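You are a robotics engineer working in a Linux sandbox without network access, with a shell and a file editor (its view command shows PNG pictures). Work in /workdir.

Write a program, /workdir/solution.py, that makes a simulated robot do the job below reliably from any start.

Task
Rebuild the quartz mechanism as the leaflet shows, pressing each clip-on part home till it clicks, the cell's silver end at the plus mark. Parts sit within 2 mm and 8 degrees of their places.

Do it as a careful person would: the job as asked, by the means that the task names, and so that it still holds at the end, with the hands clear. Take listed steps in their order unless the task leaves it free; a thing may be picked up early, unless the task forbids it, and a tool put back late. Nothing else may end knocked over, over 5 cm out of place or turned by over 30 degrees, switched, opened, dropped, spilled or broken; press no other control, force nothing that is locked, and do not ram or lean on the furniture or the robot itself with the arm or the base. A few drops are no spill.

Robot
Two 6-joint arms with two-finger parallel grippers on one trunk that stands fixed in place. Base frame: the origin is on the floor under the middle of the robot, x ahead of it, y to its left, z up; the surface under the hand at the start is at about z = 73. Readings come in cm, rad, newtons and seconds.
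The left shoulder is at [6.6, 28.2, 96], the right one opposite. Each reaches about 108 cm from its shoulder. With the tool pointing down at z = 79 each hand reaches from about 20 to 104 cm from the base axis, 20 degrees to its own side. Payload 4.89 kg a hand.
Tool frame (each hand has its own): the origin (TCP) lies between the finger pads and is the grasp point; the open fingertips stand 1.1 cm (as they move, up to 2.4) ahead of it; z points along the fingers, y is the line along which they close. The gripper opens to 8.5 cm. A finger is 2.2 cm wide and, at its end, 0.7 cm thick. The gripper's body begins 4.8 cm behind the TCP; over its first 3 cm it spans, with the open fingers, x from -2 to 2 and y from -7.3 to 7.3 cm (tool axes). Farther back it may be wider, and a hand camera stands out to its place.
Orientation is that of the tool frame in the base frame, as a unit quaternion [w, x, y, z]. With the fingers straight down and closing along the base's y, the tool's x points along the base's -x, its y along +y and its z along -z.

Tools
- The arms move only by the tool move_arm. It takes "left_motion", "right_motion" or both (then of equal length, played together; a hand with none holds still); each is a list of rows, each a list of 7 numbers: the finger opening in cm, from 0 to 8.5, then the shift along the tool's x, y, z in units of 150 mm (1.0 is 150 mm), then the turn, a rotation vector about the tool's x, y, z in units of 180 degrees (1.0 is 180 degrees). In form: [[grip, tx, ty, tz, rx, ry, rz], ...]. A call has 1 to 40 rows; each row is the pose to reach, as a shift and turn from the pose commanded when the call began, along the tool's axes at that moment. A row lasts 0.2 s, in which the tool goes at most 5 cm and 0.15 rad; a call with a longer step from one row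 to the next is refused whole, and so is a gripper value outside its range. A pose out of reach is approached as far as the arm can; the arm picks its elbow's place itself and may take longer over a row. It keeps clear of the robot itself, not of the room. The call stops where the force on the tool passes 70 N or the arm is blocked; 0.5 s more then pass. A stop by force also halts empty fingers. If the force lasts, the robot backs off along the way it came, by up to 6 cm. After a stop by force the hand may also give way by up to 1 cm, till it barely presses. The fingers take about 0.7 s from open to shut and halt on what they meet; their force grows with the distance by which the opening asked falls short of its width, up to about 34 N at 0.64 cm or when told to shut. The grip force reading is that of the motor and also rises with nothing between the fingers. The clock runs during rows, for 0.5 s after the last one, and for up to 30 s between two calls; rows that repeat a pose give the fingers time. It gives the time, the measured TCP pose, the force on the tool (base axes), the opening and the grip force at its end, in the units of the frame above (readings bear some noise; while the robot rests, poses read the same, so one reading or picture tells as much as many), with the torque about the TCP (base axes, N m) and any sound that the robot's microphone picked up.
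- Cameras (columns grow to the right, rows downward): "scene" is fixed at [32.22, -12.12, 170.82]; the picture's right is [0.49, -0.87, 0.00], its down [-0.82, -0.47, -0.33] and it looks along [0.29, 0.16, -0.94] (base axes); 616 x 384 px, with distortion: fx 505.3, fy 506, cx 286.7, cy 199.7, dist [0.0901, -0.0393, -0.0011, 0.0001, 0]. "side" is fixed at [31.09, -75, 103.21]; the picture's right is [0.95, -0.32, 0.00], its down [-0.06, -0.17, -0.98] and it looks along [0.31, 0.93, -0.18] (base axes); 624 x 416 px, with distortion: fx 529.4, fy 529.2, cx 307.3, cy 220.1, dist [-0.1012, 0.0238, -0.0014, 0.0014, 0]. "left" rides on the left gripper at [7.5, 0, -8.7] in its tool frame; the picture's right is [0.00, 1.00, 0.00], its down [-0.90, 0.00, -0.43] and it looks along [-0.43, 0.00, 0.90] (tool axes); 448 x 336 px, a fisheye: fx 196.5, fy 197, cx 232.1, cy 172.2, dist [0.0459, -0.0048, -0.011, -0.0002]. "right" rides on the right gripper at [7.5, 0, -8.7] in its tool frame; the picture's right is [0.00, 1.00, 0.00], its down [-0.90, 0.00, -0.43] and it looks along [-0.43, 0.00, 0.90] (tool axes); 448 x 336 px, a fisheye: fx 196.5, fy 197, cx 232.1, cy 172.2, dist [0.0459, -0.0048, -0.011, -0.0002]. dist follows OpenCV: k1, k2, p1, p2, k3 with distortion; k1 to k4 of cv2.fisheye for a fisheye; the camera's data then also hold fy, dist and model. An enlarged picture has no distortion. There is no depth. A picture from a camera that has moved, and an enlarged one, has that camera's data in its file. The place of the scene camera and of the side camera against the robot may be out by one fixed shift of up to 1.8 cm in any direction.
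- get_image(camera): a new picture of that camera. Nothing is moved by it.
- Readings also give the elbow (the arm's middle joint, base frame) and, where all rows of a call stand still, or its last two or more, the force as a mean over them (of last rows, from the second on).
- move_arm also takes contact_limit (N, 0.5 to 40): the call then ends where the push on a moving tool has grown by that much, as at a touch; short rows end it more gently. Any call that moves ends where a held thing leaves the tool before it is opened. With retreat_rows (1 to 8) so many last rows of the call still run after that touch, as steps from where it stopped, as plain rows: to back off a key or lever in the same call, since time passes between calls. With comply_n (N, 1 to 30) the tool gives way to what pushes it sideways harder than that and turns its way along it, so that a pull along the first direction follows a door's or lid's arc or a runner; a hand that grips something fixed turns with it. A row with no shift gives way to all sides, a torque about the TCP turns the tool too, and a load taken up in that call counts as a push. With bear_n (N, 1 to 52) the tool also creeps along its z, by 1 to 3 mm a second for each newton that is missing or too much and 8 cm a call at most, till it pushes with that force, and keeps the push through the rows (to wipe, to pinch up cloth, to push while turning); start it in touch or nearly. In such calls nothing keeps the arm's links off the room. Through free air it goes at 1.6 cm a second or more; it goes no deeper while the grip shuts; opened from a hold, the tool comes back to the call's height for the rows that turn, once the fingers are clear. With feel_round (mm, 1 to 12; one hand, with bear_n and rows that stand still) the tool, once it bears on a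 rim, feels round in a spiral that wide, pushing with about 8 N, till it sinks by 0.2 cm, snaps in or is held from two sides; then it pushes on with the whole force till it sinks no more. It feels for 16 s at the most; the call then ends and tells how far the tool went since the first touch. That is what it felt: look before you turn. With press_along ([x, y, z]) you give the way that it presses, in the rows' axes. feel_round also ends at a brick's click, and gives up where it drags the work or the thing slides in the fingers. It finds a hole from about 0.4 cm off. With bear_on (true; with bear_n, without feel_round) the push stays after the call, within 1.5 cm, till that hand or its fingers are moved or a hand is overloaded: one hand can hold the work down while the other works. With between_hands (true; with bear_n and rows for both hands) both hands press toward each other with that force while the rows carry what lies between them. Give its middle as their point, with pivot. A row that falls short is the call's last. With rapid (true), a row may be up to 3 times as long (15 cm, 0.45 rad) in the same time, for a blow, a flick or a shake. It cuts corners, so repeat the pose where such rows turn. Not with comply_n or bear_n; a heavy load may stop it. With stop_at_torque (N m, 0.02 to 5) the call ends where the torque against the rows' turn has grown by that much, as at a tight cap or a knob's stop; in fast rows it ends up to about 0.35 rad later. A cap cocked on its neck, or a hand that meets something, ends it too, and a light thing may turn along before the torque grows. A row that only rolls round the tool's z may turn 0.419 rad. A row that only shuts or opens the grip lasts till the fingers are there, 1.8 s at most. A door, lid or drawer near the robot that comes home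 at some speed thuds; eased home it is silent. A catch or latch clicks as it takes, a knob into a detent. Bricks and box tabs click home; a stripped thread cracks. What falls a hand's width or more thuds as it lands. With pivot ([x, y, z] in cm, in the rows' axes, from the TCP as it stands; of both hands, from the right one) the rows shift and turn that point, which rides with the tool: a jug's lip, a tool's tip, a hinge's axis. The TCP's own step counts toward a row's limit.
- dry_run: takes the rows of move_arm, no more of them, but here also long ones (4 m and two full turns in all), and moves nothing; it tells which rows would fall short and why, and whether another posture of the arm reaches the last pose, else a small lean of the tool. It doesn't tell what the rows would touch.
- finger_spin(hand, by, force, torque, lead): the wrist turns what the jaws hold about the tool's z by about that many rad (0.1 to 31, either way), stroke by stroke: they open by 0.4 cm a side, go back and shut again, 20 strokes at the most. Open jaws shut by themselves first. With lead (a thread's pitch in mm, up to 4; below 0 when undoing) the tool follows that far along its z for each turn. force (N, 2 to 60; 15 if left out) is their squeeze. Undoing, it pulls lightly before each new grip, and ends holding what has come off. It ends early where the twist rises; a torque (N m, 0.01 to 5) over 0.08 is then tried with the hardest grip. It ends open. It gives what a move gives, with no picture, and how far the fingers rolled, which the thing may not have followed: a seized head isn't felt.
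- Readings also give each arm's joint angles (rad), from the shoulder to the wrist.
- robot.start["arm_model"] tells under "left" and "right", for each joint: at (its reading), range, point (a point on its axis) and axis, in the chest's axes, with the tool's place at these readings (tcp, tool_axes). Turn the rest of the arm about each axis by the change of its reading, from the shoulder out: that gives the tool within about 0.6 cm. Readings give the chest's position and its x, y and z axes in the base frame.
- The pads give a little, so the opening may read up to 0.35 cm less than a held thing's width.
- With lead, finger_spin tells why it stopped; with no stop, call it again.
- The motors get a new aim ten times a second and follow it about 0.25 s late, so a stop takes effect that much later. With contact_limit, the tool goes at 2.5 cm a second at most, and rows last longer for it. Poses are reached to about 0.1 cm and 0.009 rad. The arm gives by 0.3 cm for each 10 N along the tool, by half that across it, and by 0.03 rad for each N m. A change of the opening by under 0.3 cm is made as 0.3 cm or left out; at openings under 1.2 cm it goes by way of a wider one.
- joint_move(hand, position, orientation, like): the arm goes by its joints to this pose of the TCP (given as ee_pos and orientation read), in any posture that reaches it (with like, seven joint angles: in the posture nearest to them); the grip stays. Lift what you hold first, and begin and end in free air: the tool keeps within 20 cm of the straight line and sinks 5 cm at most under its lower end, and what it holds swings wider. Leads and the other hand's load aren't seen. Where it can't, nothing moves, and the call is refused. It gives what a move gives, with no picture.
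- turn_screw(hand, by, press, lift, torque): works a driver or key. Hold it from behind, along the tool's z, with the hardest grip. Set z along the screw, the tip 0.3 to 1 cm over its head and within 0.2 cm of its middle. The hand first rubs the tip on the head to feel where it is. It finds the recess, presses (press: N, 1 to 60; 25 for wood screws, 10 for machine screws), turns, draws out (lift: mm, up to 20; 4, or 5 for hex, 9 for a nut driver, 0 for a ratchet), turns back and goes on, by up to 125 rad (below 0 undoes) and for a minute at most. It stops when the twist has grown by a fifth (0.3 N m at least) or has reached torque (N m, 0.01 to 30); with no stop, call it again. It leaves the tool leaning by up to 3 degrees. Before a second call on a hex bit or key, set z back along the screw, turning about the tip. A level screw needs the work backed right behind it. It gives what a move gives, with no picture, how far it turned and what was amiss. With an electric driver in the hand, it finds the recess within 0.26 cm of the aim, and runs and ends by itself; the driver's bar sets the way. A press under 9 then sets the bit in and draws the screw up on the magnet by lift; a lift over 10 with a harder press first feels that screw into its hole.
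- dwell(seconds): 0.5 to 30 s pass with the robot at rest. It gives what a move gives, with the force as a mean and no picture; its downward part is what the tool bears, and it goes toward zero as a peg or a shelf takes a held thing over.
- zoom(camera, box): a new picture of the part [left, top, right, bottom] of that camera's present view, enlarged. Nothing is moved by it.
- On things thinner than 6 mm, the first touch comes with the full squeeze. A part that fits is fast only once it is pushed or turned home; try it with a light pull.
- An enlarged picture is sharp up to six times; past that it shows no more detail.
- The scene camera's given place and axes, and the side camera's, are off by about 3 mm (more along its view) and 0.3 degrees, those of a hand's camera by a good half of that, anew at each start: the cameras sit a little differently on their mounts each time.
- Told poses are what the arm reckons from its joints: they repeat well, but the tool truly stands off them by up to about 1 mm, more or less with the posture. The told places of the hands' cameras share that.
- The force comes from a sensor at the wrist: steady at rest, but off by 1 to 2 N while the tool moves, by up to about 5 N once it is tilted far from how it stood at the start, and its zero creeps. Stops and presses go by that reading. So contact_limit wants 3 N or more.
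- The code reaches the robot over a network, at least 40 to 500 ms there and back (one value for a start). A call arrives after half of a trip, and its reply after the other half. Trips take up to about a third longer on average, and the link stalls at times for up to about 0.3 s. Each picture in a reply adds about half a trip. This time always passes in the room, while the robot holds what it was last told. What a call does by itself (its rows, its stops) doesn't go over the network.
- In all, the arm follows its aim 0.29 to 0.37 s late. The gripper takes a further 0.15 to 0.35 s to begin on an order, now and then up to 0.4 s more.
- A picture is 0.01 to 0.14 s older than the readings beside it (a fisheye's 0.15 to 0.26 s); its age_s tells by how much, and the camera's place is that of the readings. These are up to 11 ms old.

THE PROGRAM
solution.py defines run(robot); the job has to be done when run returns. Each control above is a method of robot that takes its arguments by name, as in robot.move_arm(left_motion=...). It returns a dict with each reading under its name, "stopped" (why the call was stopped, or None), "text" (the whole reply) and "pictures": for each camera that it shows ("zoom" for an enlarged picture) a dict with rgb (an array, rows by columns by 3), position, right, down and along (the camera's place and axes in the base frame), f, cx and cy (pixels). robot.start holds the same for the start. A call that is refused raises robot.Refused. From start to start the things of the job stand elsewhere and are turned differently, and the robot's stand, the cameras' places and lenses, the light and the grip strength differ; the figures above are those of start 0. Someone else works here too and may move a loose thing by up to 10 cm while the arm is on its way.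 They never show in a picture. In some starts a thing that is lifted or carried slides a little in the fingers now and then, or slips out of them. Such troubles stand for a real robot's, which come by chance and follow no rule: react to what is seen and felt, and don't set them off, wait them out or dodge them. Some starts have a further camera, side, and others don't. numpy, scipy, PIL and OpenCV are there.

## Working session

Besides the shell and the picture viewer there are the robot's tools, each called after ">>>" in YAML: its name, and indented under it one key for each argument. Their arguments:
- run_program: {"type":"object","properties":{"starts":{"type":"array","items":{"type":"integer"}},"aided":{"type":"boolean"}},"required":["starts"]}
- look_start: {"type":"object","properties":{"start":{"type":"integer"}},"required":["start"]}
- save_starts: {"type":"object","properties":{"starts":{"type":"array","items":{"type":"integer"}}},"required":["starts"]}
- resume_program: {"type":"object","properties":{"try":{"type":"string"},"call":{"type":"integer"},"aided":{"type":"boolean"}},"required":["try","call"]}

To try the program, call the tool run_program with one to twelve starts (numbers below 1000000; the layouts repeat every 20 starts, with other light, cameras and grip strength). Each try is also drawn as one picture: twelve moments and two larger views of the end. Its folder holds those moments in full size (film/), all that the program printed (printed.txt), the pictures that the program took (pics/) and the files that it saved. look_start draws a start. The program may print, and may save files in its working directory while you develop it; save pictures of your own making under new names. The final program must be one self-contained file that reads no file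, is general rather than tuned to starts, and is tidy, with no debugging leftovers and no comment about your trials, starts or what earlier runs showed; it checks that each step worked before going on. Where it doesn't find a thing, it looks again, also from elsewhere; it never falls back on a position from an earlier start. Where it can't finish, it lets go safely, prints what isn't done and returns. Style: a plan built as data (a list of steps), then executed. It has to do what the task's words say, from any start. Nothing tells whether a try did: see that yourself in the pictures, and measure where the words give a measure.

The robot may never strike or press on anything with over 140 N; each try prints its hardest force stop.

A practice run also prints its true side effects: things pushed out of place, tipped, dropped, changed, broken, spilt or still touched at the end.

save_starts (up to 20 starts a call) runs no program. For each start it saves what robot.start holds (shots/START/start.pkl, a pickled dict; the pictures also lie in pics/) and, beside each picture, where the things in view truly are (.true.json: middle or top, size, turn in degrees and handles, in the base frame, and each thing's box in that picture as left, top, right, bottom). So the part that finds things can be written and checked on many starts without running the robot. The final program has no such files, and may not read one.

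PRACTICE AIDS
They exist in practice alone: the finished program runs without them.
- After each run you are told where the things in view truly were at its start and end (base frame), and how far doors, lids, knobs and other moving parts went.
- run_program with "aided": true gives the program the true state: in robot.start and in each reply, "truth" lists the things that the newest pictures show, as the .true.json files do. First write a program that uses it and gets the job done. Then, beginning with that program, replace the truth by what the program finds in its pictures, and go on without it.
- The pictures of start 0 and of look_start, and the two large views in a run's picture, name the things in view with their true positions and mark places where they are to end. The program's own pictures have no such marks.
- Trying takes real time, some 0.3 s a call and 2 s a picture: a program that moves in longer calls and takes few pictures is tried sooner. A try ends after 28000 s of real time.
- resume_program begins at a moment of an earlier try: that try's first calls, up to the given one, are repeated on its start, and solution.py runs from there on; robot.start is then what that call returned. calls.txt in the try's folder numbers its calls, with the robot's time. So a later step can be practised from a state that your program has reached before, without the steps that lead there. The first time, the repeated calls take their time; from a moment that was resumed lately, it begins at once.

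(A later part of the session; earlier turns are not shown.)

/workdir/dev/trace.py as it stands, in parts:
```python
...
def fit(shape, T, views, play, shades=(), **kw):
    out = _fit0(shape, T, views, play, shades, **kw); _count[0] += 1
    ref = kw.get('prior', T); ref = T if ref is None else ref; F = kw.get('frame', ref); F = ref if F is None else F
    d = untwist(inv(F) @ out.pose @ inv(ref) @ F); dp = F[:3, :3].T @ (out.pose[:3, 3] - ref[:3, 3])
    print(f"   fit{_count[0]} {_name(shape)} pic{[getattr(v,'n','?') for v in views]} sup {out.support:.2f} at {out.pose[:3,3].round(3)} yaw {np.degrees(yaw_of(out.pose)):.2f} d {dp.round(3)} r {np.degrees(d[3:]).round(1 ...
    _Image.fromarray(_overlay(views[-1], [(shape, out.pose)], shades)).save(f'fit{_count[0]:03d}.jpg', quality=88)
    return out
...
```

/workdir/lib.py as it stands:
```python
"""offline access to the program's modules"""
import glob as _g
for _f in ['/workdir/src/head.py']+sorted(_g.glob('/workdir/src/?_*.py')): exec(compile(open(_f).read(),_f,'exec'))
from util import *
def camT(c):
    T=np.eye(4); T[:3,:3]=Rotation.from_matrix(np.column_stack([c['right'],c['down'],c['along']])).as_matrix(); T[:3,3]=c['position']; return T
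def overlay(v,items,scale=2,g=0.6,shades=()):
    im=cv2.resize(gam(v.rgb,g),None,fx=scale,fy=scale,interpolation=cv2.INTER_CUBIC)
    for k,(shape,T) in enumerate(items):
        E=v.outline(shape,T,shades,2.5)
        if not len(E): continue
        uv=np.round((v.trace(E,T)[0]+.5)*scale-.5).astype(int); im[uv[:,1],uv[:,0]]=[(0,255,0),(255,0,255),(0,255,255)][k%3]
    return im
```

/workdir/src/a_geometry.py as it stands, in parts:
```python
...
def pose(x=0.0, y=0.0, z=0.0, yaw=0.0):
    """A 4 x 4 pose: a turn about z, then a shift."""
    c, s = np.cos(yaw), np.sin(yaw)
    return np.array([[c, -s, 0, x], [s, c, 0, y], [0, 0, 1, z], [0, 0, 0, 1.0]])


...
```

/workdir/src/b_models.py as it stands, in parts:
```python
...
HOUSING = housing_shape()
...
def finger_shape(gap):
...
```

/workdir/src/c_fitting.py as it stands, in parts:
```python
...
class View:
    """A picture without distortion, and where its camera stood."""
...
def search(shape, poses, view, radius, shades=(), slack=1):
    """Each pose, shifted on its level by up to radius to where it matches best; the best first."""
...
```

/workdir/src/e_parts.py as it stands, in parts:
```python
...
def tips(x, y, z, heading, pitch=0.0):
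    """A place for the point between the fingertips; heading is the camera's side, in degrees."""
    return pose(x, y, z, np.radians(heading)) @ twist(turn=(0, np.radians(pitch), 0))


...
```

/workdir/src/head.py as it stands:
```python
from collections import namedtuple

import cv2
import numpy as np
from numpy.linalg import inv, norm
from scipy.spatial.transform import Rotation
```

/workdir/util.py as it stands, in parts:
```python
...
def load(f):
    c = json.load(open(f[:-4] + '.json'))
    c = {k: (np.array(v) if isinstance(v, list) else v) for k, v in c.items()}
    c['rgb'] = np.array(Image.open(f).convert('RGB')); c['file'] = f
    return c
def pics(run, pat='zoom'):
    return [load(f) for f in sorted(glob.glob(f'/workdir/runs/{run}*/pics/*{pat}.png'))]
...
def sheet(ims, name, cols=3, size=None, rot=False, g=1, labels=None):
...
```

View /workdir/v/a.png

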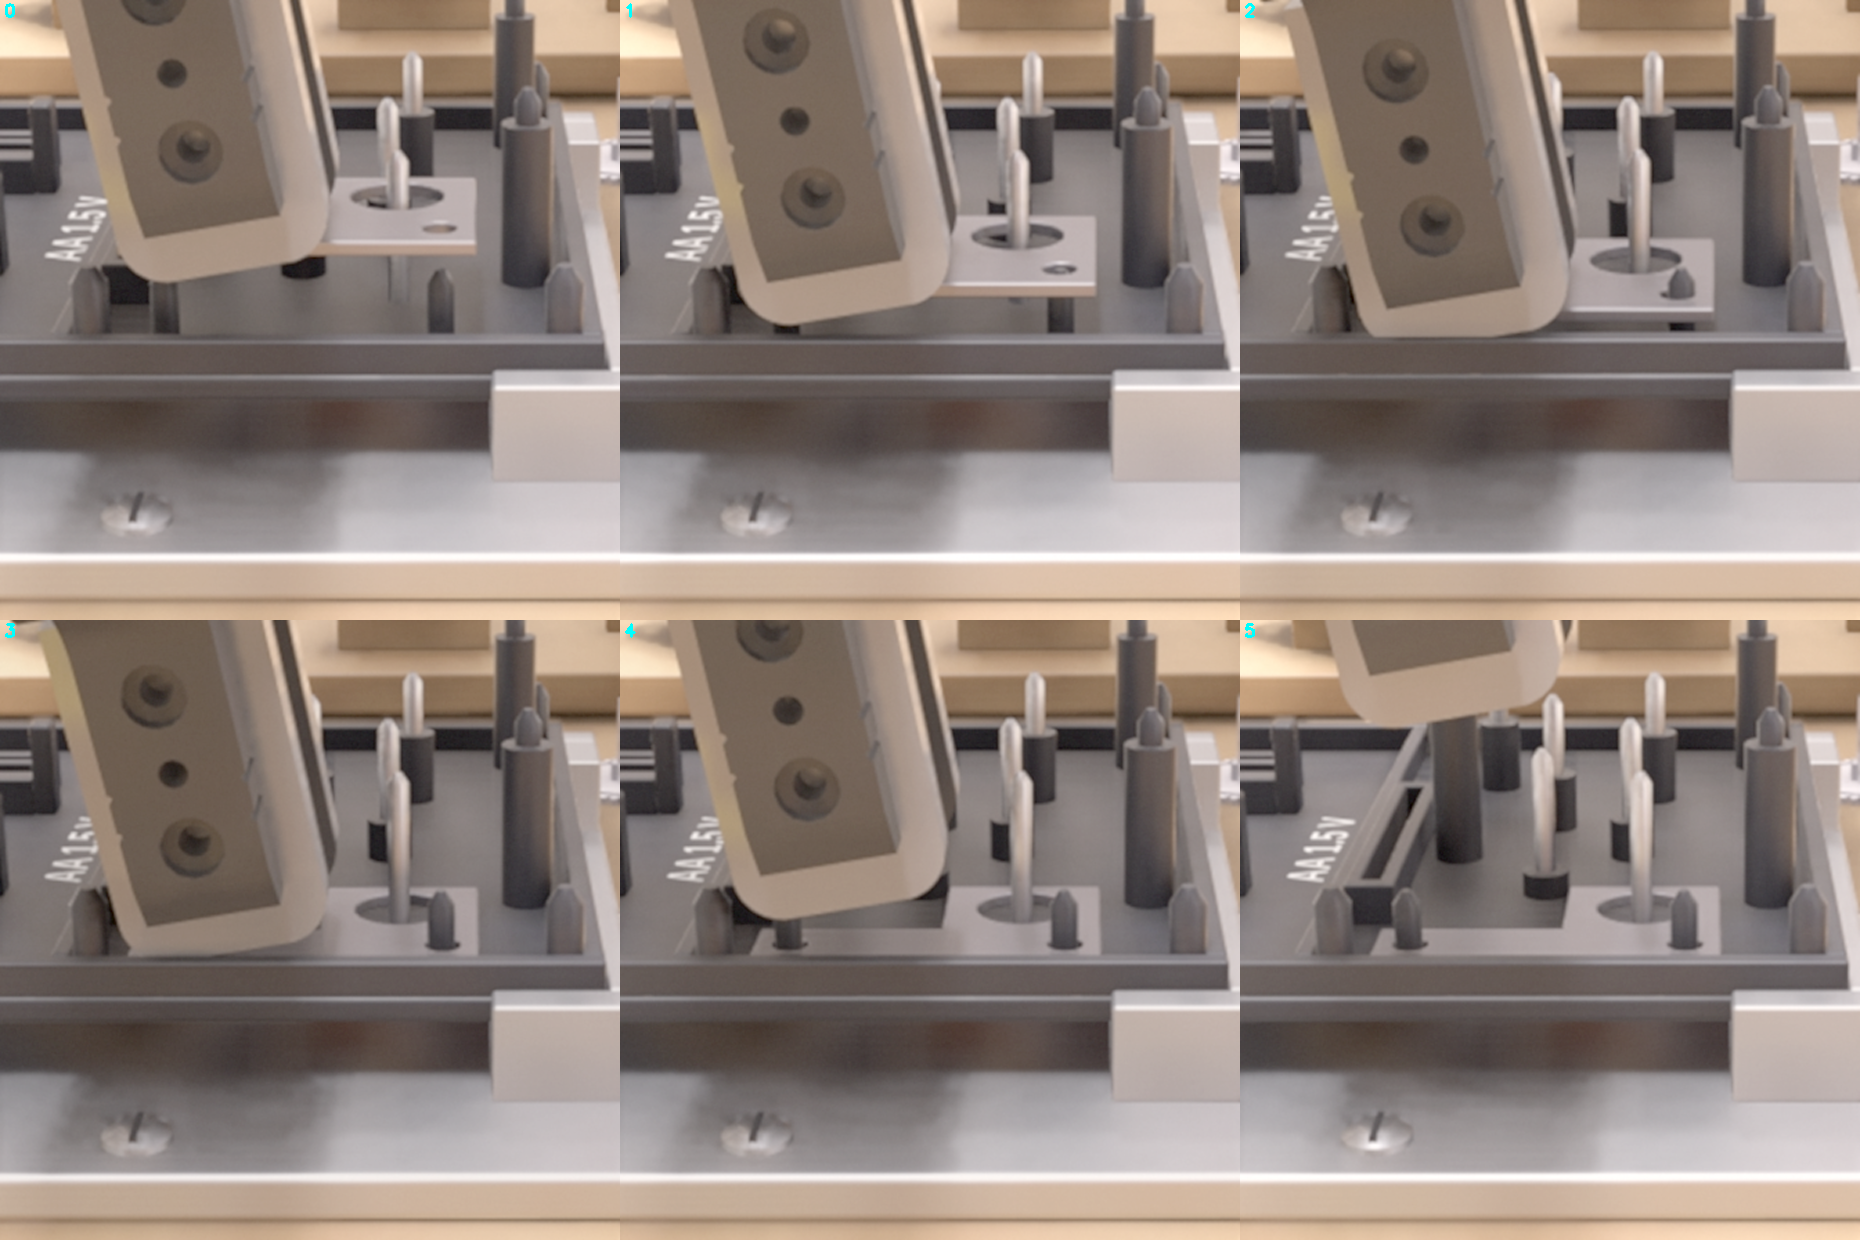

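```bash
cd /workdir && cat > t3.py <<'E'
from lib import *
import pickle
L=pickle.load(open(glob.glob('runs/013*/views.pkl')[0],'rb')); P=pics('013')
H=pose(64.2,7.83,74.53,np.radians(-89.8)); out=[]
v=View(P[5],L[5]['camera'])
f=fit(HOUSING,search(HOUSING,[H],v,.3)[0].pose,[v],[.2,.2,.2,.005,.005,.01],reaches=(8,6,4,3,2)); print(f.pose[:3,3],f.support); H=f.pose
d=H[:3,3]-(64.056,7.745,74.486)
for i,p,g in ((2,(63.68,11.62,77.32),.99),(3,(63.68,11.57,77.36),1.39)):
    U=tips(*(p+d),-179.86,-10); v=View(P[i],L[i]['camera'])
    out.append(overlay(v,[(HOUSING,H),(finger_shape(g),U)],3))
sheet([o[500:1100,300:] for o in out],'a',1,(1566,900),rot=True)
E
python3 t3.py
```

```text
[64.13940282  7.78957007 74.47571863] 0.553986668586731
```

View /workdir/v/a.png

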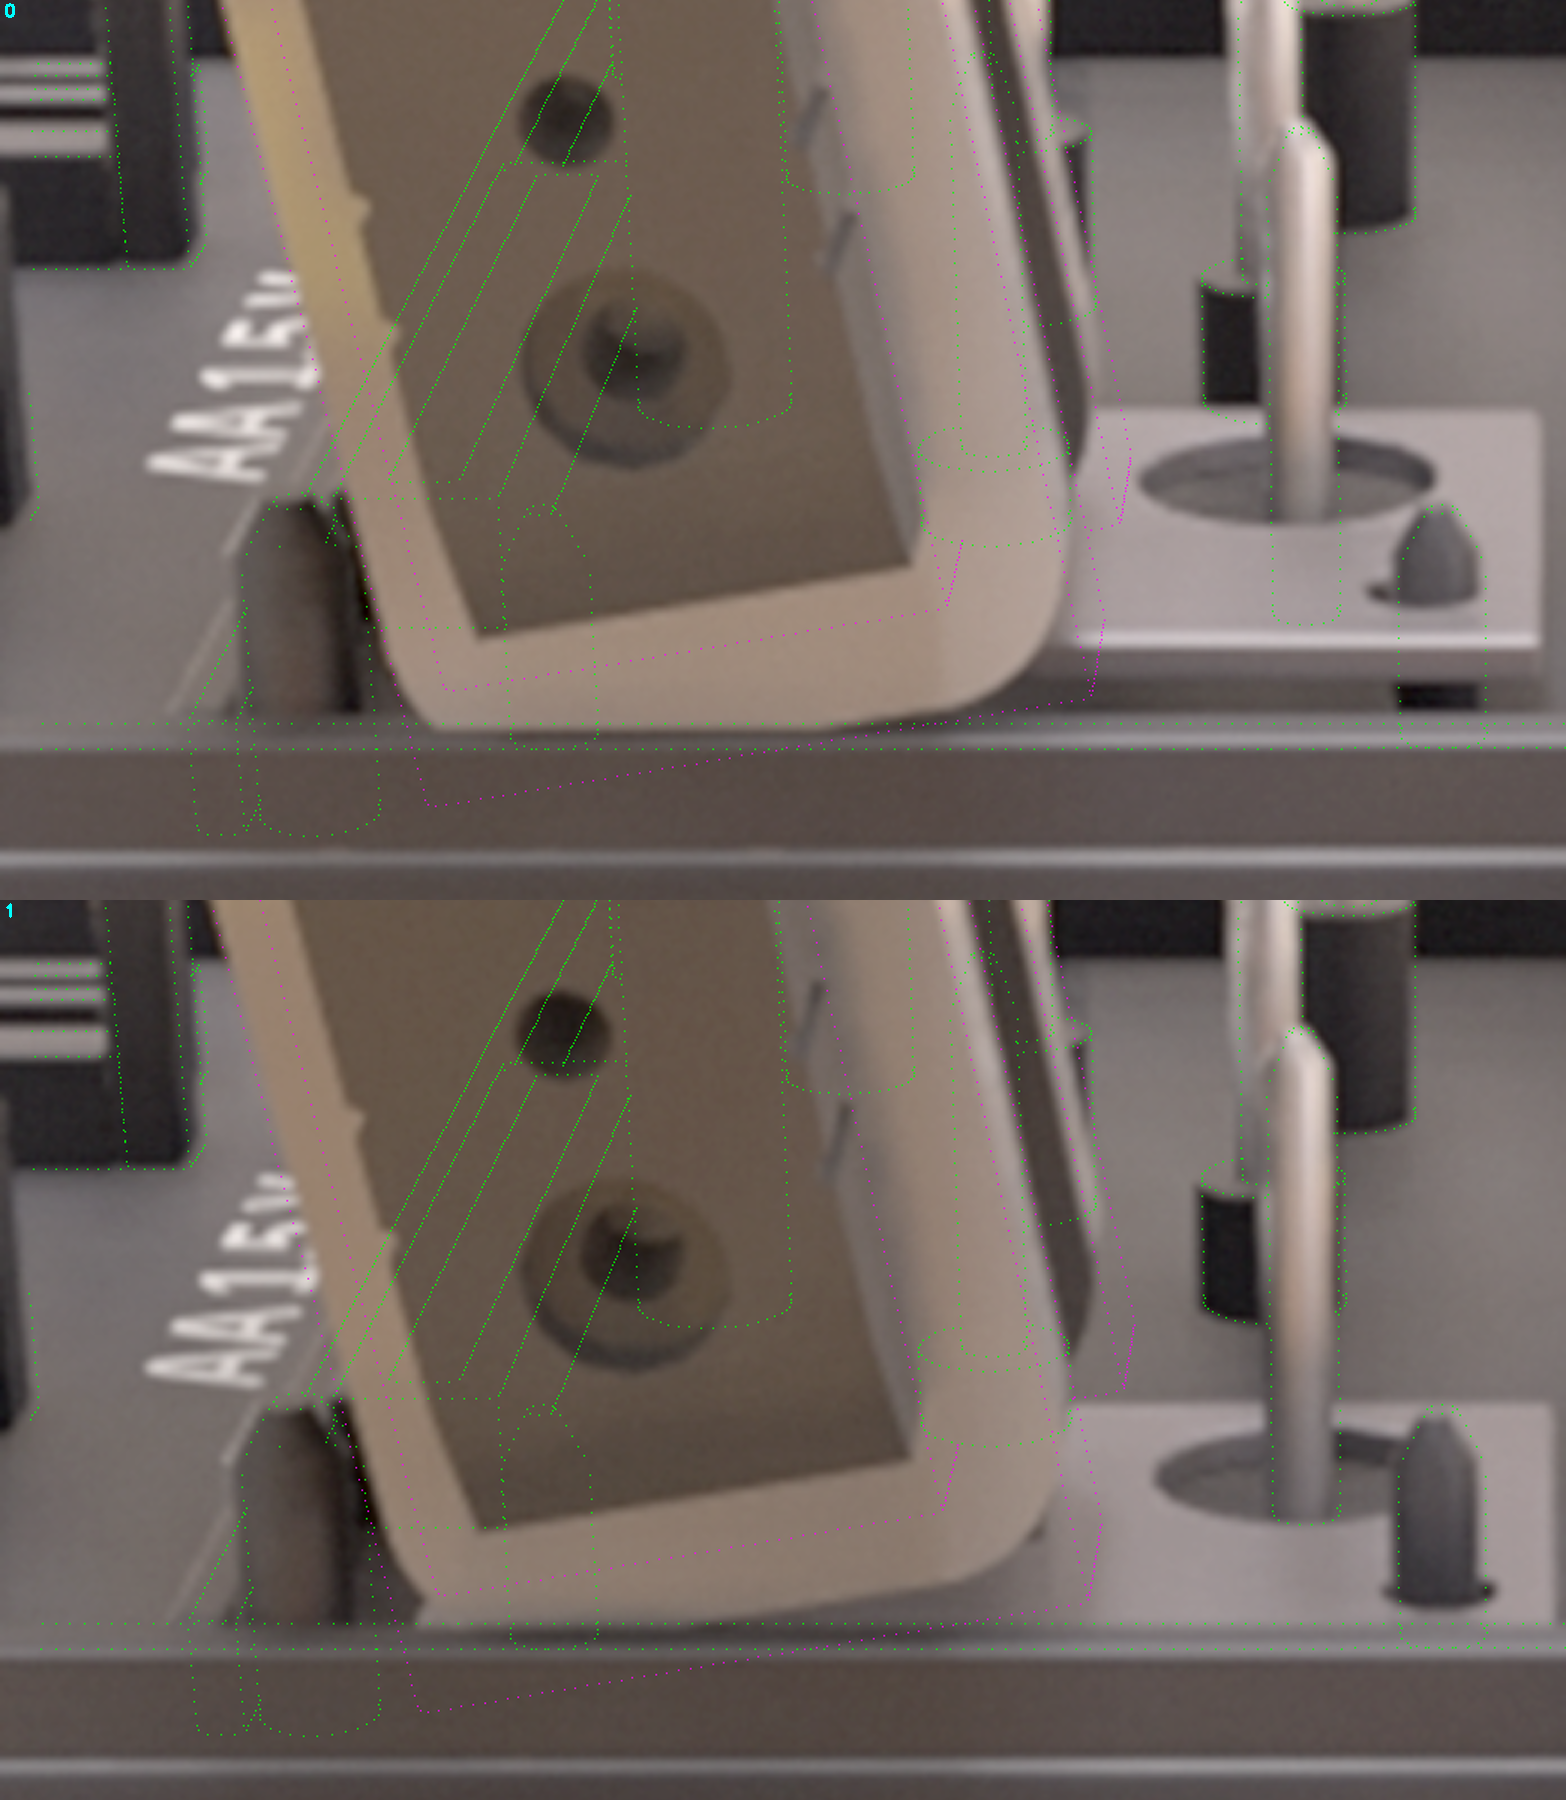

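```bash
cd /workdir && ls && cat build.py && cat src/head.py src/a_geometry.py
```

```text
base.py
build.py
dev
housing.pkl
housing2.pkl
lib.py
m1.py
m2.py
m3.py
m4.py
m5.py
m6.py
m7.py
m8.py
meas.py
pics
runs
shots
show.py
solution.py
src
start0
t1.py
t2.py
t3.py
tri.py
util.py
v
"""build.py [dev files...]: solution.py from src (+ dev wrappers)"""
import sys, glob
parts=['src/head.py']+sorted(glob.glob('src/?_*.py'))+['dev/%s.py'%a for a in sys.argv[1:]]
text=open(parts[0]).read()+''.join('\n\n'+open(p).read() for p in parts[1:])
compile(text,'solution.py','exec'); open('solution.py','w').write(text); print(len(text.splitlines()),'lines')
from collections import namedtuple

import cv2
import numpy as np
from numpy.linalg import inv, norm
from scipy.spatial.transform import Rotation
# ---------------------------------------------------------------- geometry

def pose(x=0.0, y=0.0, z=0.0, yaw=0.0):
    """A 4 x 4 pose: a turn about z, then a shift."""
    c, s = np.cos(yaw), np.sin(yaw)
    return np.array([[c, -s, 0, x], [s, c, 0, y], [0, 0, 1, z], [0, 0, 0, 1.0]])


def twist(shift=(0, 0, 0), turn=(0, 0, 0)):
    """A pose from a shift and a rotation vector."""
    T = np.eye(4)
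    T[:3, :3] = Rotation.from_rotvec(turn).as_matrix()
    T[:3, 3] = shift
    return T


def untwist(T):
    """The shift and the rotation vector of a pose, as six numbers."""
    return np.concatenate([T[:3, 3], Rotation.from_matrix(T[:3, :3]).as_rotvec()])


def carry(T, points):
    return np.asarray(points, float) @ T[:3, :3].T + T[:3, 3]


def yaw_of(T):
    return np.arctan2(T[1, 0], T[0, 0])


def tilt_of(T):
    return np.arccos(np.clip(T[2, 2], -1, 1))


def wrap(angle, period=2 * np.pi):
    return (angle + period / 2) % period - period / 2


def unit(v):
    return v / (np.linalg.norm(v, axis=-1, keepdims=True) + 1e-12)


def cross2(a, b):
    return a[..., 0] * b[..., 1] - a[..., 1] * b[..., 0]


def line_edge(a, b, step):
    """Points and tangents along a straight edge, its ends left out."""
    a, b = np.asarray(a, float), np.asarray(b, float)
    n = max(1, int(np.linalg.norm(b - a) / step + 0.3))
    along = (np.arange(n)[:, None] + 0.7) / (n + 0.4)
    return np.hstack([a + along * (b - a), np.tile(unit(b - a), (n, 1))])


def ring_edge(x, y, r, z, step):
    """Points and tangents round a level circle."""
    a = np.linspace(0, 2 * np.pi, max(8, int(2 * np.pi * r / step + 0.3)), endpoint=False)
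    c, s = np.cos(a), np.sin(a)
    return np.column_stack([x + r * c, y + r * s, z + 0 * a, -s, c, 0 * a])


def within_layer(points, eye, z0, z1):
    """The ends, in plan, of each line of sight's stretch between two heights."""
    way = eye - points
    rise = np.where(np.abs(way[:, 2]) < 1e-9, 1e-9, way[:, 2])
    t = np.sort([(z0 - points[:, 2]) / rise, (z1 - points[:, 2]) / rise], axis=0).clip(0, 1)
    a, b = (points[:, :2] + k[:, None] * way[:, :2] for k in t)
    return a, b, t[1] > t[0]


SKIN = 0.012


class Prism:
    """An upright prism. Its outline runs anticlockwise; holes are (x, y, r)."""

    def __init__(self, outline, z0, z1, holes=(), foot=True):
        self.outline, self.z0, self.z1 = np.array(outline, float), z0, z1
        self.holes, self.foot = holes, foot
        self.sides = np.roll(self.outline, -1, axis=0) - self.outline
        inward = unit(self.sides)[:, ::-1] * [-1, 1]
        self.core = self.outline + SKIN * (inward + np.roll(inward, 1, axis=0))

    def edges(self, eye, step):
        found = [ring_edge(x, y, r, self.z1, step) for x, y, r in self.holes]
        for a, side in zip(self.outline, self.sides):
            for z in (self.z0, self.z1) if self.foot and self.z1 > self.z0 else (self.z1,):
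                found.append(line_edge([*a, z], [*(a + side), z], step))
            if self.z1 - self.z0 > 0.35:
                found.append(line_edge([*a, self.z0], [*a, self.z1], step))
        return np.vstack(found)

    def crest(self, step):
        return np.vstack([np.linspace([*a, self.z1], [*(a + side), self.z1], 2 + int(norm(side) / step))
                          for a, side in zip(self.outline, self.sides)])

    def covers(self, plan):
        """Which of these points in plan lie inside the outline."""
        p, q = self.core, np.roll(self.core, -1, axis=0)
        x, y = plan[:, :1], plan[:, 1:2]
        at = p[:, 0] + (y - p[:, 1]) * (q[:, 0] - p[:, 0]) / (q[:, 1] - p[:, 1] + 1e-12)
        return (((p[:, 1] > y) != (q[:, 1] > y)) & (x < at)).sum(axis=1) % 2 == 1

    def hides(self, points, eye):
        if self.z1 <= self.z0:
            return np.zeros(len(points), bool)
        a, b, met = within_layer(points, eye, self.z0 + SKIN, self.z1 - SKIN)
        met &= (np.maximum(a, b) > self.core.min(axis=0)).all(axis=1)
        met &= (np.minimum(a, b) < self.core.max(axis=0)).all(axis=1)
        a, b = a[met, None], b[met, None]
        p, q = self.core, np.roll(self.core, -1, axis=0)
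        crossed = ((cross2(b - a, p - a) * cross2(b - a, q - a) < 0)
                   & (cross2(q - p, a - p) * cross2(q - p, b - p) < 0))
        met[met] = crossed.any(axis=1) | self.covers(a[:, 0])
        return met


def box(x0, x1, y0, y1, z0, z1, **more):
    return Prism([(x0, y0), (x1, y0), (x1, y1), (x0, y1)], z0, z1, **more)


class Post:
    """An upright cylinder, or a cone if its top has another radius; rims: which are seen."""

    def __init__(self, x, y, r, z0, z1, top=None, bore=None, rims=(0, 1)):
        self.at, self.r, self.z0, self.z1 = np.array([x, y], float), r, z0, z1
        self.top, self.bore, self.rims = top or r, bore, rims

    def edges(self, eye, step):
        ends = [(self.r, self.z0), (self.top, self.z1)]
        found = [ring_edge(*self.at, *ends[k], step) for k in self.rims]
        if self.bore:
            found.append(ring_edge(*self.at, self.bore, self.z1, step))
        way = eye[:2] - self.at
        r_at_eye = self.r + (self.top - self.r) * (eye[2] - self.z0) / (self.z1 - self.z0)
        if np.hypot(*way) > 1.2 * abs(r_at_eye):
            for sign in (-1, 1):
                a = np.arctan2(way[1], way[0]) + sign * np.arccos(r_at_eye / np.hypot(*way))
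                out = np.array([np.cos(a), np.sin(a)])
                found.append(line_edge(*([*(self.at + r * out), z] for r, z in ends), step))
        return np.vstack(found or [np.zeros((0, 6))])

    def crest(self, step):
        return np.vstack([ring_edge(*self.at, self.r + (self.top - self.r) * share,
                                    self.z0 + (self.z1 - self.z0) * share, step)[:, :3]
                          for share in np.linspace(0, 1, 2 + int((self.z1 - self.z0) / 0.5))])

    def hides(self, points, eye):
        a, b, met = within_layer(points, eye, self.z0 + SKIN, self.z1 - SKIN)
        t = (((self.at - a) * (b - a)).sum(axis=1) / (((b - a) ** 2).sum(axis=1) + 1e-12)).clip(0, 1)
        gap = np.linalg.norm(a + t[:, None] * (b - a) - self.at, axis=1)
        return met & (gap < min(self.r, self.top) - SKIN)


class Lying:
    """A solid whose own z lies along x, at some height."""

    def __init__(self, solid, height):
        self.solid, self.T = solid, twist((0, 0, height), (0, np.pi / 2, 0))

    def edges(self, eye, step):
        found = self.solid.edges(carry(inv(self.T), eye), step)
        return np.hstack([carry(self.T, found[:, :3]), found[:, 3:] @ self.T[:3, :3].T])

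    def crest(self, step):
        return carry(self.T, self.solid.crest(step))

    def hides(self, points, eye):
        return self.solid.hides(carry(inv(self.T), points), carry(inv(self.T), eye))


class Lines:
    """Straight edges that hide nothing."""

    def __init__(self, ends):
        self.ends = ends

    def edges(self, eye, step):
        return np.vstack([line_edge(a, b, step) for a, b in self.ends])

    def hides(self, points, eye):
        return np.zeros(len(points), bool)


def hidden(points, eye, things):
    """Which points the things, given as (solids, pose), hide from the eye."""
    out = np.zeros(len(points), bool)
    for solids, T in things:
        back = inv(T)
        local, local_eye = carry(back, points), carry(back, eye)
        for solid in solids:
            out |= solid.hides(local, local_eye)
    return out
```

```bash
cd /workdir && cat src/b_models.py src/c_fitting.py
```

```text
# ---------------------------------------------------------------- shapes, in cm
# The housing's frame: x to the plus mark, y to the cell, z up from its floor.

def peg(x, y, r, z0, z1, tip=0.05):
    return [Post(x, y, r, z0, z1 - 0.21, rims=(0,)), Post(x, y, r, z1 - 0.21, z1, top=tip, rims=(1,))]


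def socket(x0, x1, y0, y1, wall_x, wall_y):
    return [box(x0 - wall_x, x1 + wall_x, y0 - wall_y, y1 + wall_y, 0, 0.485),
            box(x0, x1, y0, y1, 0.485, 0.485)]


ARBORS = {"rotor": (-2.7, -2.5, 0.0), "white gear": (-1.7, -1.309, 0.294),
          "yellow gear": (-0.269, -2.309, 0.514), "blue gear": (0.992, -1.248, 0.735),
          "red gear": (2.302, -2.558, 0.956), "green gear": (2.9, -0.337, 0.956)}
PILLARS = [(-2.0, -4.0), (4.0, -4.0), (-0.3, -0.1)]
FLOOR_HEIGHT = 1.47
RIM = 0.39


def housing_shape():
    arm, bar = 0.357, 0.07
    plus = np.array([(arm, -bar), (arm, bar), (bar, bar)])
    plus = np.vstack([plus @ pose(yaw=k * np.pi / 2)[:2, :2].T for k in range(4)])
    shape = [box(-5.04, 5.04, -4.752, 4.836, RIM, RIM), box(-4.813, 4.813, -4.525, 4.609, RIM, RIM),
             box(-4.813, 4.813, 0.95, 1.106, 0, 0.4), box(-1.39, 1.39, 4.836, 5.867, 0, 0),
             Prism(plus + (3.897, 3.428), 0, 0), box(-4.242, -3.58, 3.469, 3.787, 0, 0)]
    shape += socket(-2.653, 1.253, 0.534, 0.789, 0.19, 0.166)
    for name, (x, y, z) in ARBORS.items():
        shape += peg(x, y, 0.122, z, 3.4 if name == "green gear" else 1.8, 0.04)
        shape += [Post(x, y, 0.28, 0, z)] if z else []
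    for x, y in PILLARS:
        shape += [Post(x, y, 0.3, 0, 1.935)] + peg(x, y, 0.147, 1.935, 2.365)
    shape += peg(-3.9, -3.0, 0.149, 0, 0.814) + peg(-3.9, 0.05, 0.149, 0, 0.814)
    for side in (-1, 1):
        shape += peg(side * 4.63, -4.33, 0.197, 0, 1.1, 0.08) + peg(side * 4.63, 0.73, 0.197, 0, 1.1, 0.08)
        shape += peg(side * 0.8, 5.397, 0.175, 0, 0.604)
        shape += socket(*sorted((side * 2.583, side * 2.801)), 2.709, 3.993, 0.185, 0.202)
        clip = sorted((side * 1.514, side * 1.888))
        shape += [box(*clip, 2.314, 2.576, 0, 1.245), box(*clip, 4.126, 4.389, 0, 1.245),
                  box(*clip, 2.576, 4.126, 0, 0.49)]
    return shape


def gear_shape(teeth, tip, root, height, pinion):
    angles = (np.arange(teeth)[:, None] + [-0.4, -0.17, 0.17, 0.4]) * 2 * np.pi / teeth
    outline = np.dstack([np.cos(angles), np.sin(angles)]) * np.array([root, tip, tip, root])[:, None]
    shape = [Prism(outline.reshape(-1, 2), 0, 0.15, foot=False),
             Post(0, 0, 0.28, 0.4 if pinion else 0.15, height, bore=0.14, rims=(1,))]
    return shape


BRIDGE = [(-2.4, -4.4), (-1.6, -4.4), (-0.8, -3), (2, -3.3), (3.6, -4.4), (4.4, -4.4), (4.4, -3.6),
          (0.2, 0.3), (-0.8, 0.3), (-2.2, -0.9), (-3.2, -2.2), (-3.2, -2.9)]
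BRIDGE_MIDDLE = np.array([0.0, -2.05])


def bridge_shape():
    holes = [(*(at - BRIDGE_MIDDLE), 0.2) for at in np.array(PILLARS)]
    bumps = [Post(*(at[:2] - BRIDGE_MIDDLE), 0.24, 0.266, 0.296, rims=(1,))
             for at in np.array(list(ARBORS.values())[:5])]
    return [Prism(BRIDGE - BRIDGE_MIDDLE, 0, 0.266, holes)] + bumps


HOUSING = housing_shape()
SHAPES = {
    "stator plate": [Prism([(-0.476, -1.906), (1.939, -1.906), (1.939, -0.148), (0.482, -0.148),
                            (0.482, 1.94), (-0.476, 1.94)], 0, 0.145,
                           [(0, -1.525, 0.211), (0, 1.525, 0.211), (1.2, -1.025, 0.554)])],
    "rotor": [Post(0, 0, 0.453, 0, 0.184), Post(0, 0, 0.38, 0.184, 0.5, rims=()),
              Post(0, 0, 0.28, 0.5, 1.85, bore=0.14, rims=(1,))],
    "copper coil": [box(-0.486, 0.486, -1.917, 1.917, 0, 0.148, holes=[(0, -1.525, 0.2), (0, 1.525, 0.2)]),
                    box(-0.5, 0.5, 1.047, 1.138, 0.148, 1.248), box(-0.5, 0.5, -1.138, -1.047, 0.148, 1.248)],
    "circuit card": [box(-1.9, 1.9, -0.083, 0.083, 0, 1.85)],
    "white gear": gear_shape(40, 1.26, 1.12, 1.57, True),
    "yellow gear": gear_shape(46, 1.46, 1.3, 1.36, True),
    "blue gear": gear_shape(43, 1.36, 1.2, 1.13, True),
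    "red gear": gear_shape(49, 1.56, 1.41, 0.91, False),
    "green gear": gear_shape(25, 0.86, 0.71, 0.91, False),
    "bridge plate": bridge_shape(),
    "silver contact": [box(-0.064, 0.064, -0.6, 0.6, 0, 1.8)],
    "gold contact": [box(-0.064, 0.064, -0.6, 0.6, 0, 1.8)],
    "smoky cover": [box(-5.03, 5.03, -2.94, 2.94, 0, 2.2, holes=[(2.9, 1.46, 0.3)])],
    "hanger plate": [Prism([(-1.5, -0.5), (1.5, -0.5), (1.5, 1.4), (0.7, 2.5), (-0.7, 2.5), (-1.5, 1.4)],
                           0, 0.135, [(-0.8, 0, 0.224), (0.8, 0, 0.224), (0, 1.5, 0.425)])],
    "setting wheel": [Post(0, 0, 0.75, 0, 1.0), Post(0, 0, 0.75, 1.0, 1.13, top=0.65, rims=(1,))],
    "red cell": [Lying(Post(0, 0, 0.72, -2.42, 1.364), 0.72), Lying(Post(0, 0, 0.72, 1.364, 2.42, rims=(1,)), 0.72),
                 Lying(Post(0, 0, 0.266, 2.42, 2.525), 0.72)],
}

# The hand's frame is the tool's, turned upright: z up, x toward the camera.
UPRIGHT = np.diag([1.0, -1, -1, 1])
PAD_HALF, PAD_THICK, PAD_LONG = 1.1, 0.662, 3.705


def tip_depth(gap):
    """How far below the hand's origin the fingers end; they swing on links."""
    return np.sqrt(5.715 ** 2 - (gap / 2 - 0.575) ** 2) - 3.236


def finger_shape(gap):
    z, shape = -tip_depth(gap), []
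    for side in (-1, 1):
        pad, back, link = (sorted(side * (gap / 2 + np.array(span)))
                           for span in ((-0.03, 0.72), (0.7, 1.35), (0.4, 2.2)))
        shape += [box(-PAD_HALF, PAD_HALF, *pad, z, z + PAD_LONG), box(-0.8, 0.8, *back, z + 0.6, z + PAD_LONG),
                  box(-1.4, 1.4, *link, z + PAD_LONG, z + 8)]
    return shape


def pad_lines(gap, side):
    """The edges of one pad that its hand's camera sees."""
    x, tip = PAD_HALF, -tip_depth(gap)
    low, end, top = tip + 0.65, tip + 0.315, tip + PAD_LONG
    face, seam, back = side * (gap / 2 + np.array([0, 0.158, PAD_THICK]))
    return [Lines([((x, face, top), (x, back, top)), ((x, seam, low), (x, seam, top)),
                   ((x, back, low), (x, back, top)), ((-x, face, top), (-x, seam, top)),
                   ((x, face, top), (-x, face, top)), ((-x, face, low + 0.4), (-x, face, top)),
                   ((x, face, end), (x, back, end))])]


def cloud(shape, T, step=0.12):
    """Points along the upper edges of a shape."""
    return carry(T, np.vstack([solid.crest(step) for solid in shape]))


def clearance(points, hand, shut, opened):
    """The room that points leave to a hand that comes from above and moves its fingers."""
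    x, y, z = carry(inv(hand), points).T
    x, y, tip, room = np.abs(x), np.abs(y), -tip_depth(shut), np.inf
    for half, near, far, low in ((PAD_HALF, shut / 2, opened / 2 + 0.72, tip),
                                 (0.8, shut / 2, opened / 2 + 1.35, tip + 0.6),
                                 (1.6, 0, opened / 2 + 2.4, tip + 3.2), (2.0, 0, 7.3, 4.0)):
        beyond = np.array([x - half, near - y, y - far, low - z])
        room = np.minimum(room, norm(beyond.clip(0), axis=0) + beyond.max(axis=0).clip(None, 0))
    return np.min(room, initial=np.inf)
# ---------------------------------------------------------------- fitting shapes to pictures

Fit = namedtuple("Fit", "pose support")
BINS = 8


class View:
    """A picture without distortion, and where its camera stood."""

    def __init__(self, picture, camera, shades=()):
        self.rgb, self.camera, self.shades = picture["rgb"], camera, list(shades)
        self.f, self.centre = picture["f"], np.array([picture["cx"], picture["cy"]])
        self.eye, self.size = camera[:3, 3], np.array(self.rgb.shape[1::-1])
        self.smooth = cv2.GaussianBlur(self.rgb.astype(np.float32), (0, 0), 0.7)

    def project(self, points):
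        seen = carry(inv(self.camera), points)
        return self.f * seen[..., :2] / seen[..., 2:] + self.centre

    def on_level(self, pixels, z):
        """Where the lines of sight through these pixels meet a level plane."""
        flat = (np.asarray(pixels, float) - self.centre) / self.f
        way = np.concatenate([flat, np.ones_like(flat[..., :1])], axis=-1) @ self.camera[:3, :3].T
        return self.eye + way * (z - self.eye[2]) / way[..., 2:]

    def inside(self, pixels, margin=0):
        return ((pixels > margin) & (pixels < self.size - 1 - margin)).all(axis=-1)

    def sample(self, pixels):
        return cv2.remap(self.smooth, pixels.astype(np.float32), None, cv2.INTER_CUBIC,
                         borderMode=cv2.BORDER_REPLICATE)

    def outline(self, shape, T, shades=(), spacing=5.0):
        """The shape's edges that this view sees, as points and tangents in the shape's frame."""
        step = spacing * norm(self.eye - T[:3, 3]) / self.f
        edges = np.vstack([solid.edges(carry(inv(T), self.eye), step) for solid in shape])
        edges = edges[self.inside(self.project(carry(T, edges[:, :3])), 6)]
        return edges[~hidden(carry(T, edges[:, :3]), self.eye, [(shape, T), *shades, *self.shades])]

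    def trace(self, edges, T):
        """Pixels and normals of edges in the picture."""
        pixels = self.project(carry(T, edges[:, :3]))
        ahead = self.project(carry(T, edges[:, :3] + 1e-3 * edges[:, 3:]))
        return pixels, unit(ahead - pixels)[:, ::-1] * [1, -1]

    def edge_offsets(self, pixels, normals, reach):
        """How far along each normal the picture has an edge, and how clear that is (0 to 1)."""
        steps = np.arange(-reach - 1, reach + 1.01, 0.5)
        across = pixels[:, None] + steps[None, :, None] * normals[:, None]
        along = normals[:, None, ::-1] * [-1, 1]
        profile = sum(self.sample(across + k * along) for k in (-1.5, 0, 1.5)) / 3
        slope, steps = norm(profile[:, 2:] - profile[:, :-2], axis=2), steps[2:-2]
        left, middle, right = slope[:, :-2], slope[:, 1:-1], slope[:, 2:]
        peaks = middle * (middle >= left) * (middle > right) * np.exp(-(steps / reach) ** 2)
        best = np.arange(len(peaks)), peaks.argmax(axis=1)
        a, b, c = left[best], middle[best], right[best]
        clear = np.clip((b / (profile.mean(axis=(1, 2)) + 20) - 0.03) / 0.12, 0, 1) * (peaks[best] > 0)
        return np.where(clear > 0, steps[best[1]] + 0.25 * (a - c) / (a - 2 * b + c - 1e-6), 0), clear

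    def edge_maps(self, slack):
        """For each direction, how clearly an edge runs so within slack pixels of each pixel."""
        dx, dy = (cv2.Sobel(self.smooth, -1, *order) / 8 for order in ((1, 0), (0, 1)))
        light = cv2.blur(self.smooth.mean(axis=2), (9, 9)) + 20
        angles = np.arange(BINS) * np.pi / BINS
        slopes = np.array([norm(np.cos(a) * dx + np.sin(a) * dy, axis=2) / light for a in angles])
        whole = slopes.max(axis=0) + 1e-6
        maps = (slopes / whole) ** 8 * whole ** 2 / (whole ** 2 + 0.05 ** 2)
        disc = cv2.getStructuringElement(cv2.MORPH_ELLIPSE, (2 * slack + 1,) * 2)
        maps = [cv2.GaussianBlur(cv2.dilate(m.astype(np.float32), disc), (0, 0), 1.0) for m in maps]
        return [m - cv2.blur(m, (41, 41)) / 2 for m in maps]


def search(shape, poses, view, radius, shades=(), slack=1):
    """Each pose, shifted on its level by up to radius to where it matches best; the best first."""
    span = int(np.ceil(radius * view.f / norm(view.eye - poses[0][:3, 3])))
    maps = [np.pad(m, span) for m in view.edge_maps(slack)]
    found = []
    for T in poses:
        edges = view.outline(shape, T, shades)
        if len(edges) < 8:
            continue
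        pixels, normals = view.trace(edges[::1 + len(edges) // 250], T)
        bins = np.round(np.arctan2(normals[:, 1], normals[:, 0]) * BINS / np.pi).astype(int) % BINS
        score = sum(maps[k][v:v + 2 * span + 1, u:u + 2 * span + 1]
                    for k, (u, v) in zip(bins, np.round(pixels).astype(int))) / len(bins)
        shift = np.array(np.unravel_index(score.argmax(), score.shape))[::-1] - span
        middle = carry(T, edges[:, :3].mean(axis=0))
        moved = view.on_level(view.project(middle) + shift, middle[2]) - middle
        found.append(Fit(twist(moved) @ T, float(score.max())))
    return sorted(found, key=lambda match: -match.support)


def fit(shape, T, views, play, shades=(), reaches=(6, 4, 3, 2.5, 2, 2), prior=None, frame=None):
    """The pose at which the shape's edges lie on the pictures'.

    It may leave the prior pose by about play (three shifts, three turns), reckoned in the given
    frame. The support is the share of the edges that the pictures bear out.
    """
    prior = T if prior is None else prior
    frame = prior if frame is None else frame
    local = inv(frame) @ prior
    state, stiffness = untwist(inv(frame) @ T @ inv(local)), np.maximum(play, 1e-5) ** -2.0
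    for count, reach in enumerate(reaches):
        if count % 3 == 0:
            outlines = [(view, view.outline(shape, T, shades)) for view in views]
            outlines = [(view, edges) for view, edges in outlines if len(edges)]
        if not outlines:
            return Fit(T, 0.0)
        slopes, offsets, clear = [], [], []
        for view, edges in outlines:
            pixels, normals = view.trace(edges, T)
            seen = carry(inv(view.camera) @ T, edges[:, :3])
            pull = np.column_stack([normals, -(normals * seen[:, :2]).sum(axis=1) / seen[:, 2]])
            pull = view.f / seen[:, 2:] * pull @ view.camera[:3, :3].T @ frame[:3, :3]
            lever = carry(inv(frame) @ T, edges[:, :3]) - state[:3]
            slopes.append(np.hstack([pull, np.cross(lever, pull)]))
            for kept, more in zip((offsets, clear), view.edge_offsets(pixels, normals, reach)):
                kept.append(more)
        slopes, offsets, clear = np.vstack(slopes), np.concatenate(offsets), np.concatenate(clear)
        change = np.zeros(6)
        for _ in range(4):
            weights = clear / (1 + ((offsets - slopes @ change) / (0.3 * reach)) ** 2) ** 2 / 4
            change = np.linalg.solve(slopes.T @ (slopes * weights[:, None]) + np.diag(stiffness),
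                                     slopes.T @ (weights * offsets) - stiffness * state)
        state = state + change
        T = frame @ twist(state[:3], state[3:]) @ local
    borne_out = np.minimum(3 * clear, 1) * (np.abs(offsets - slopes @ change) < 0.9)
    return Fit(T, float(borne_out.mean()))
```

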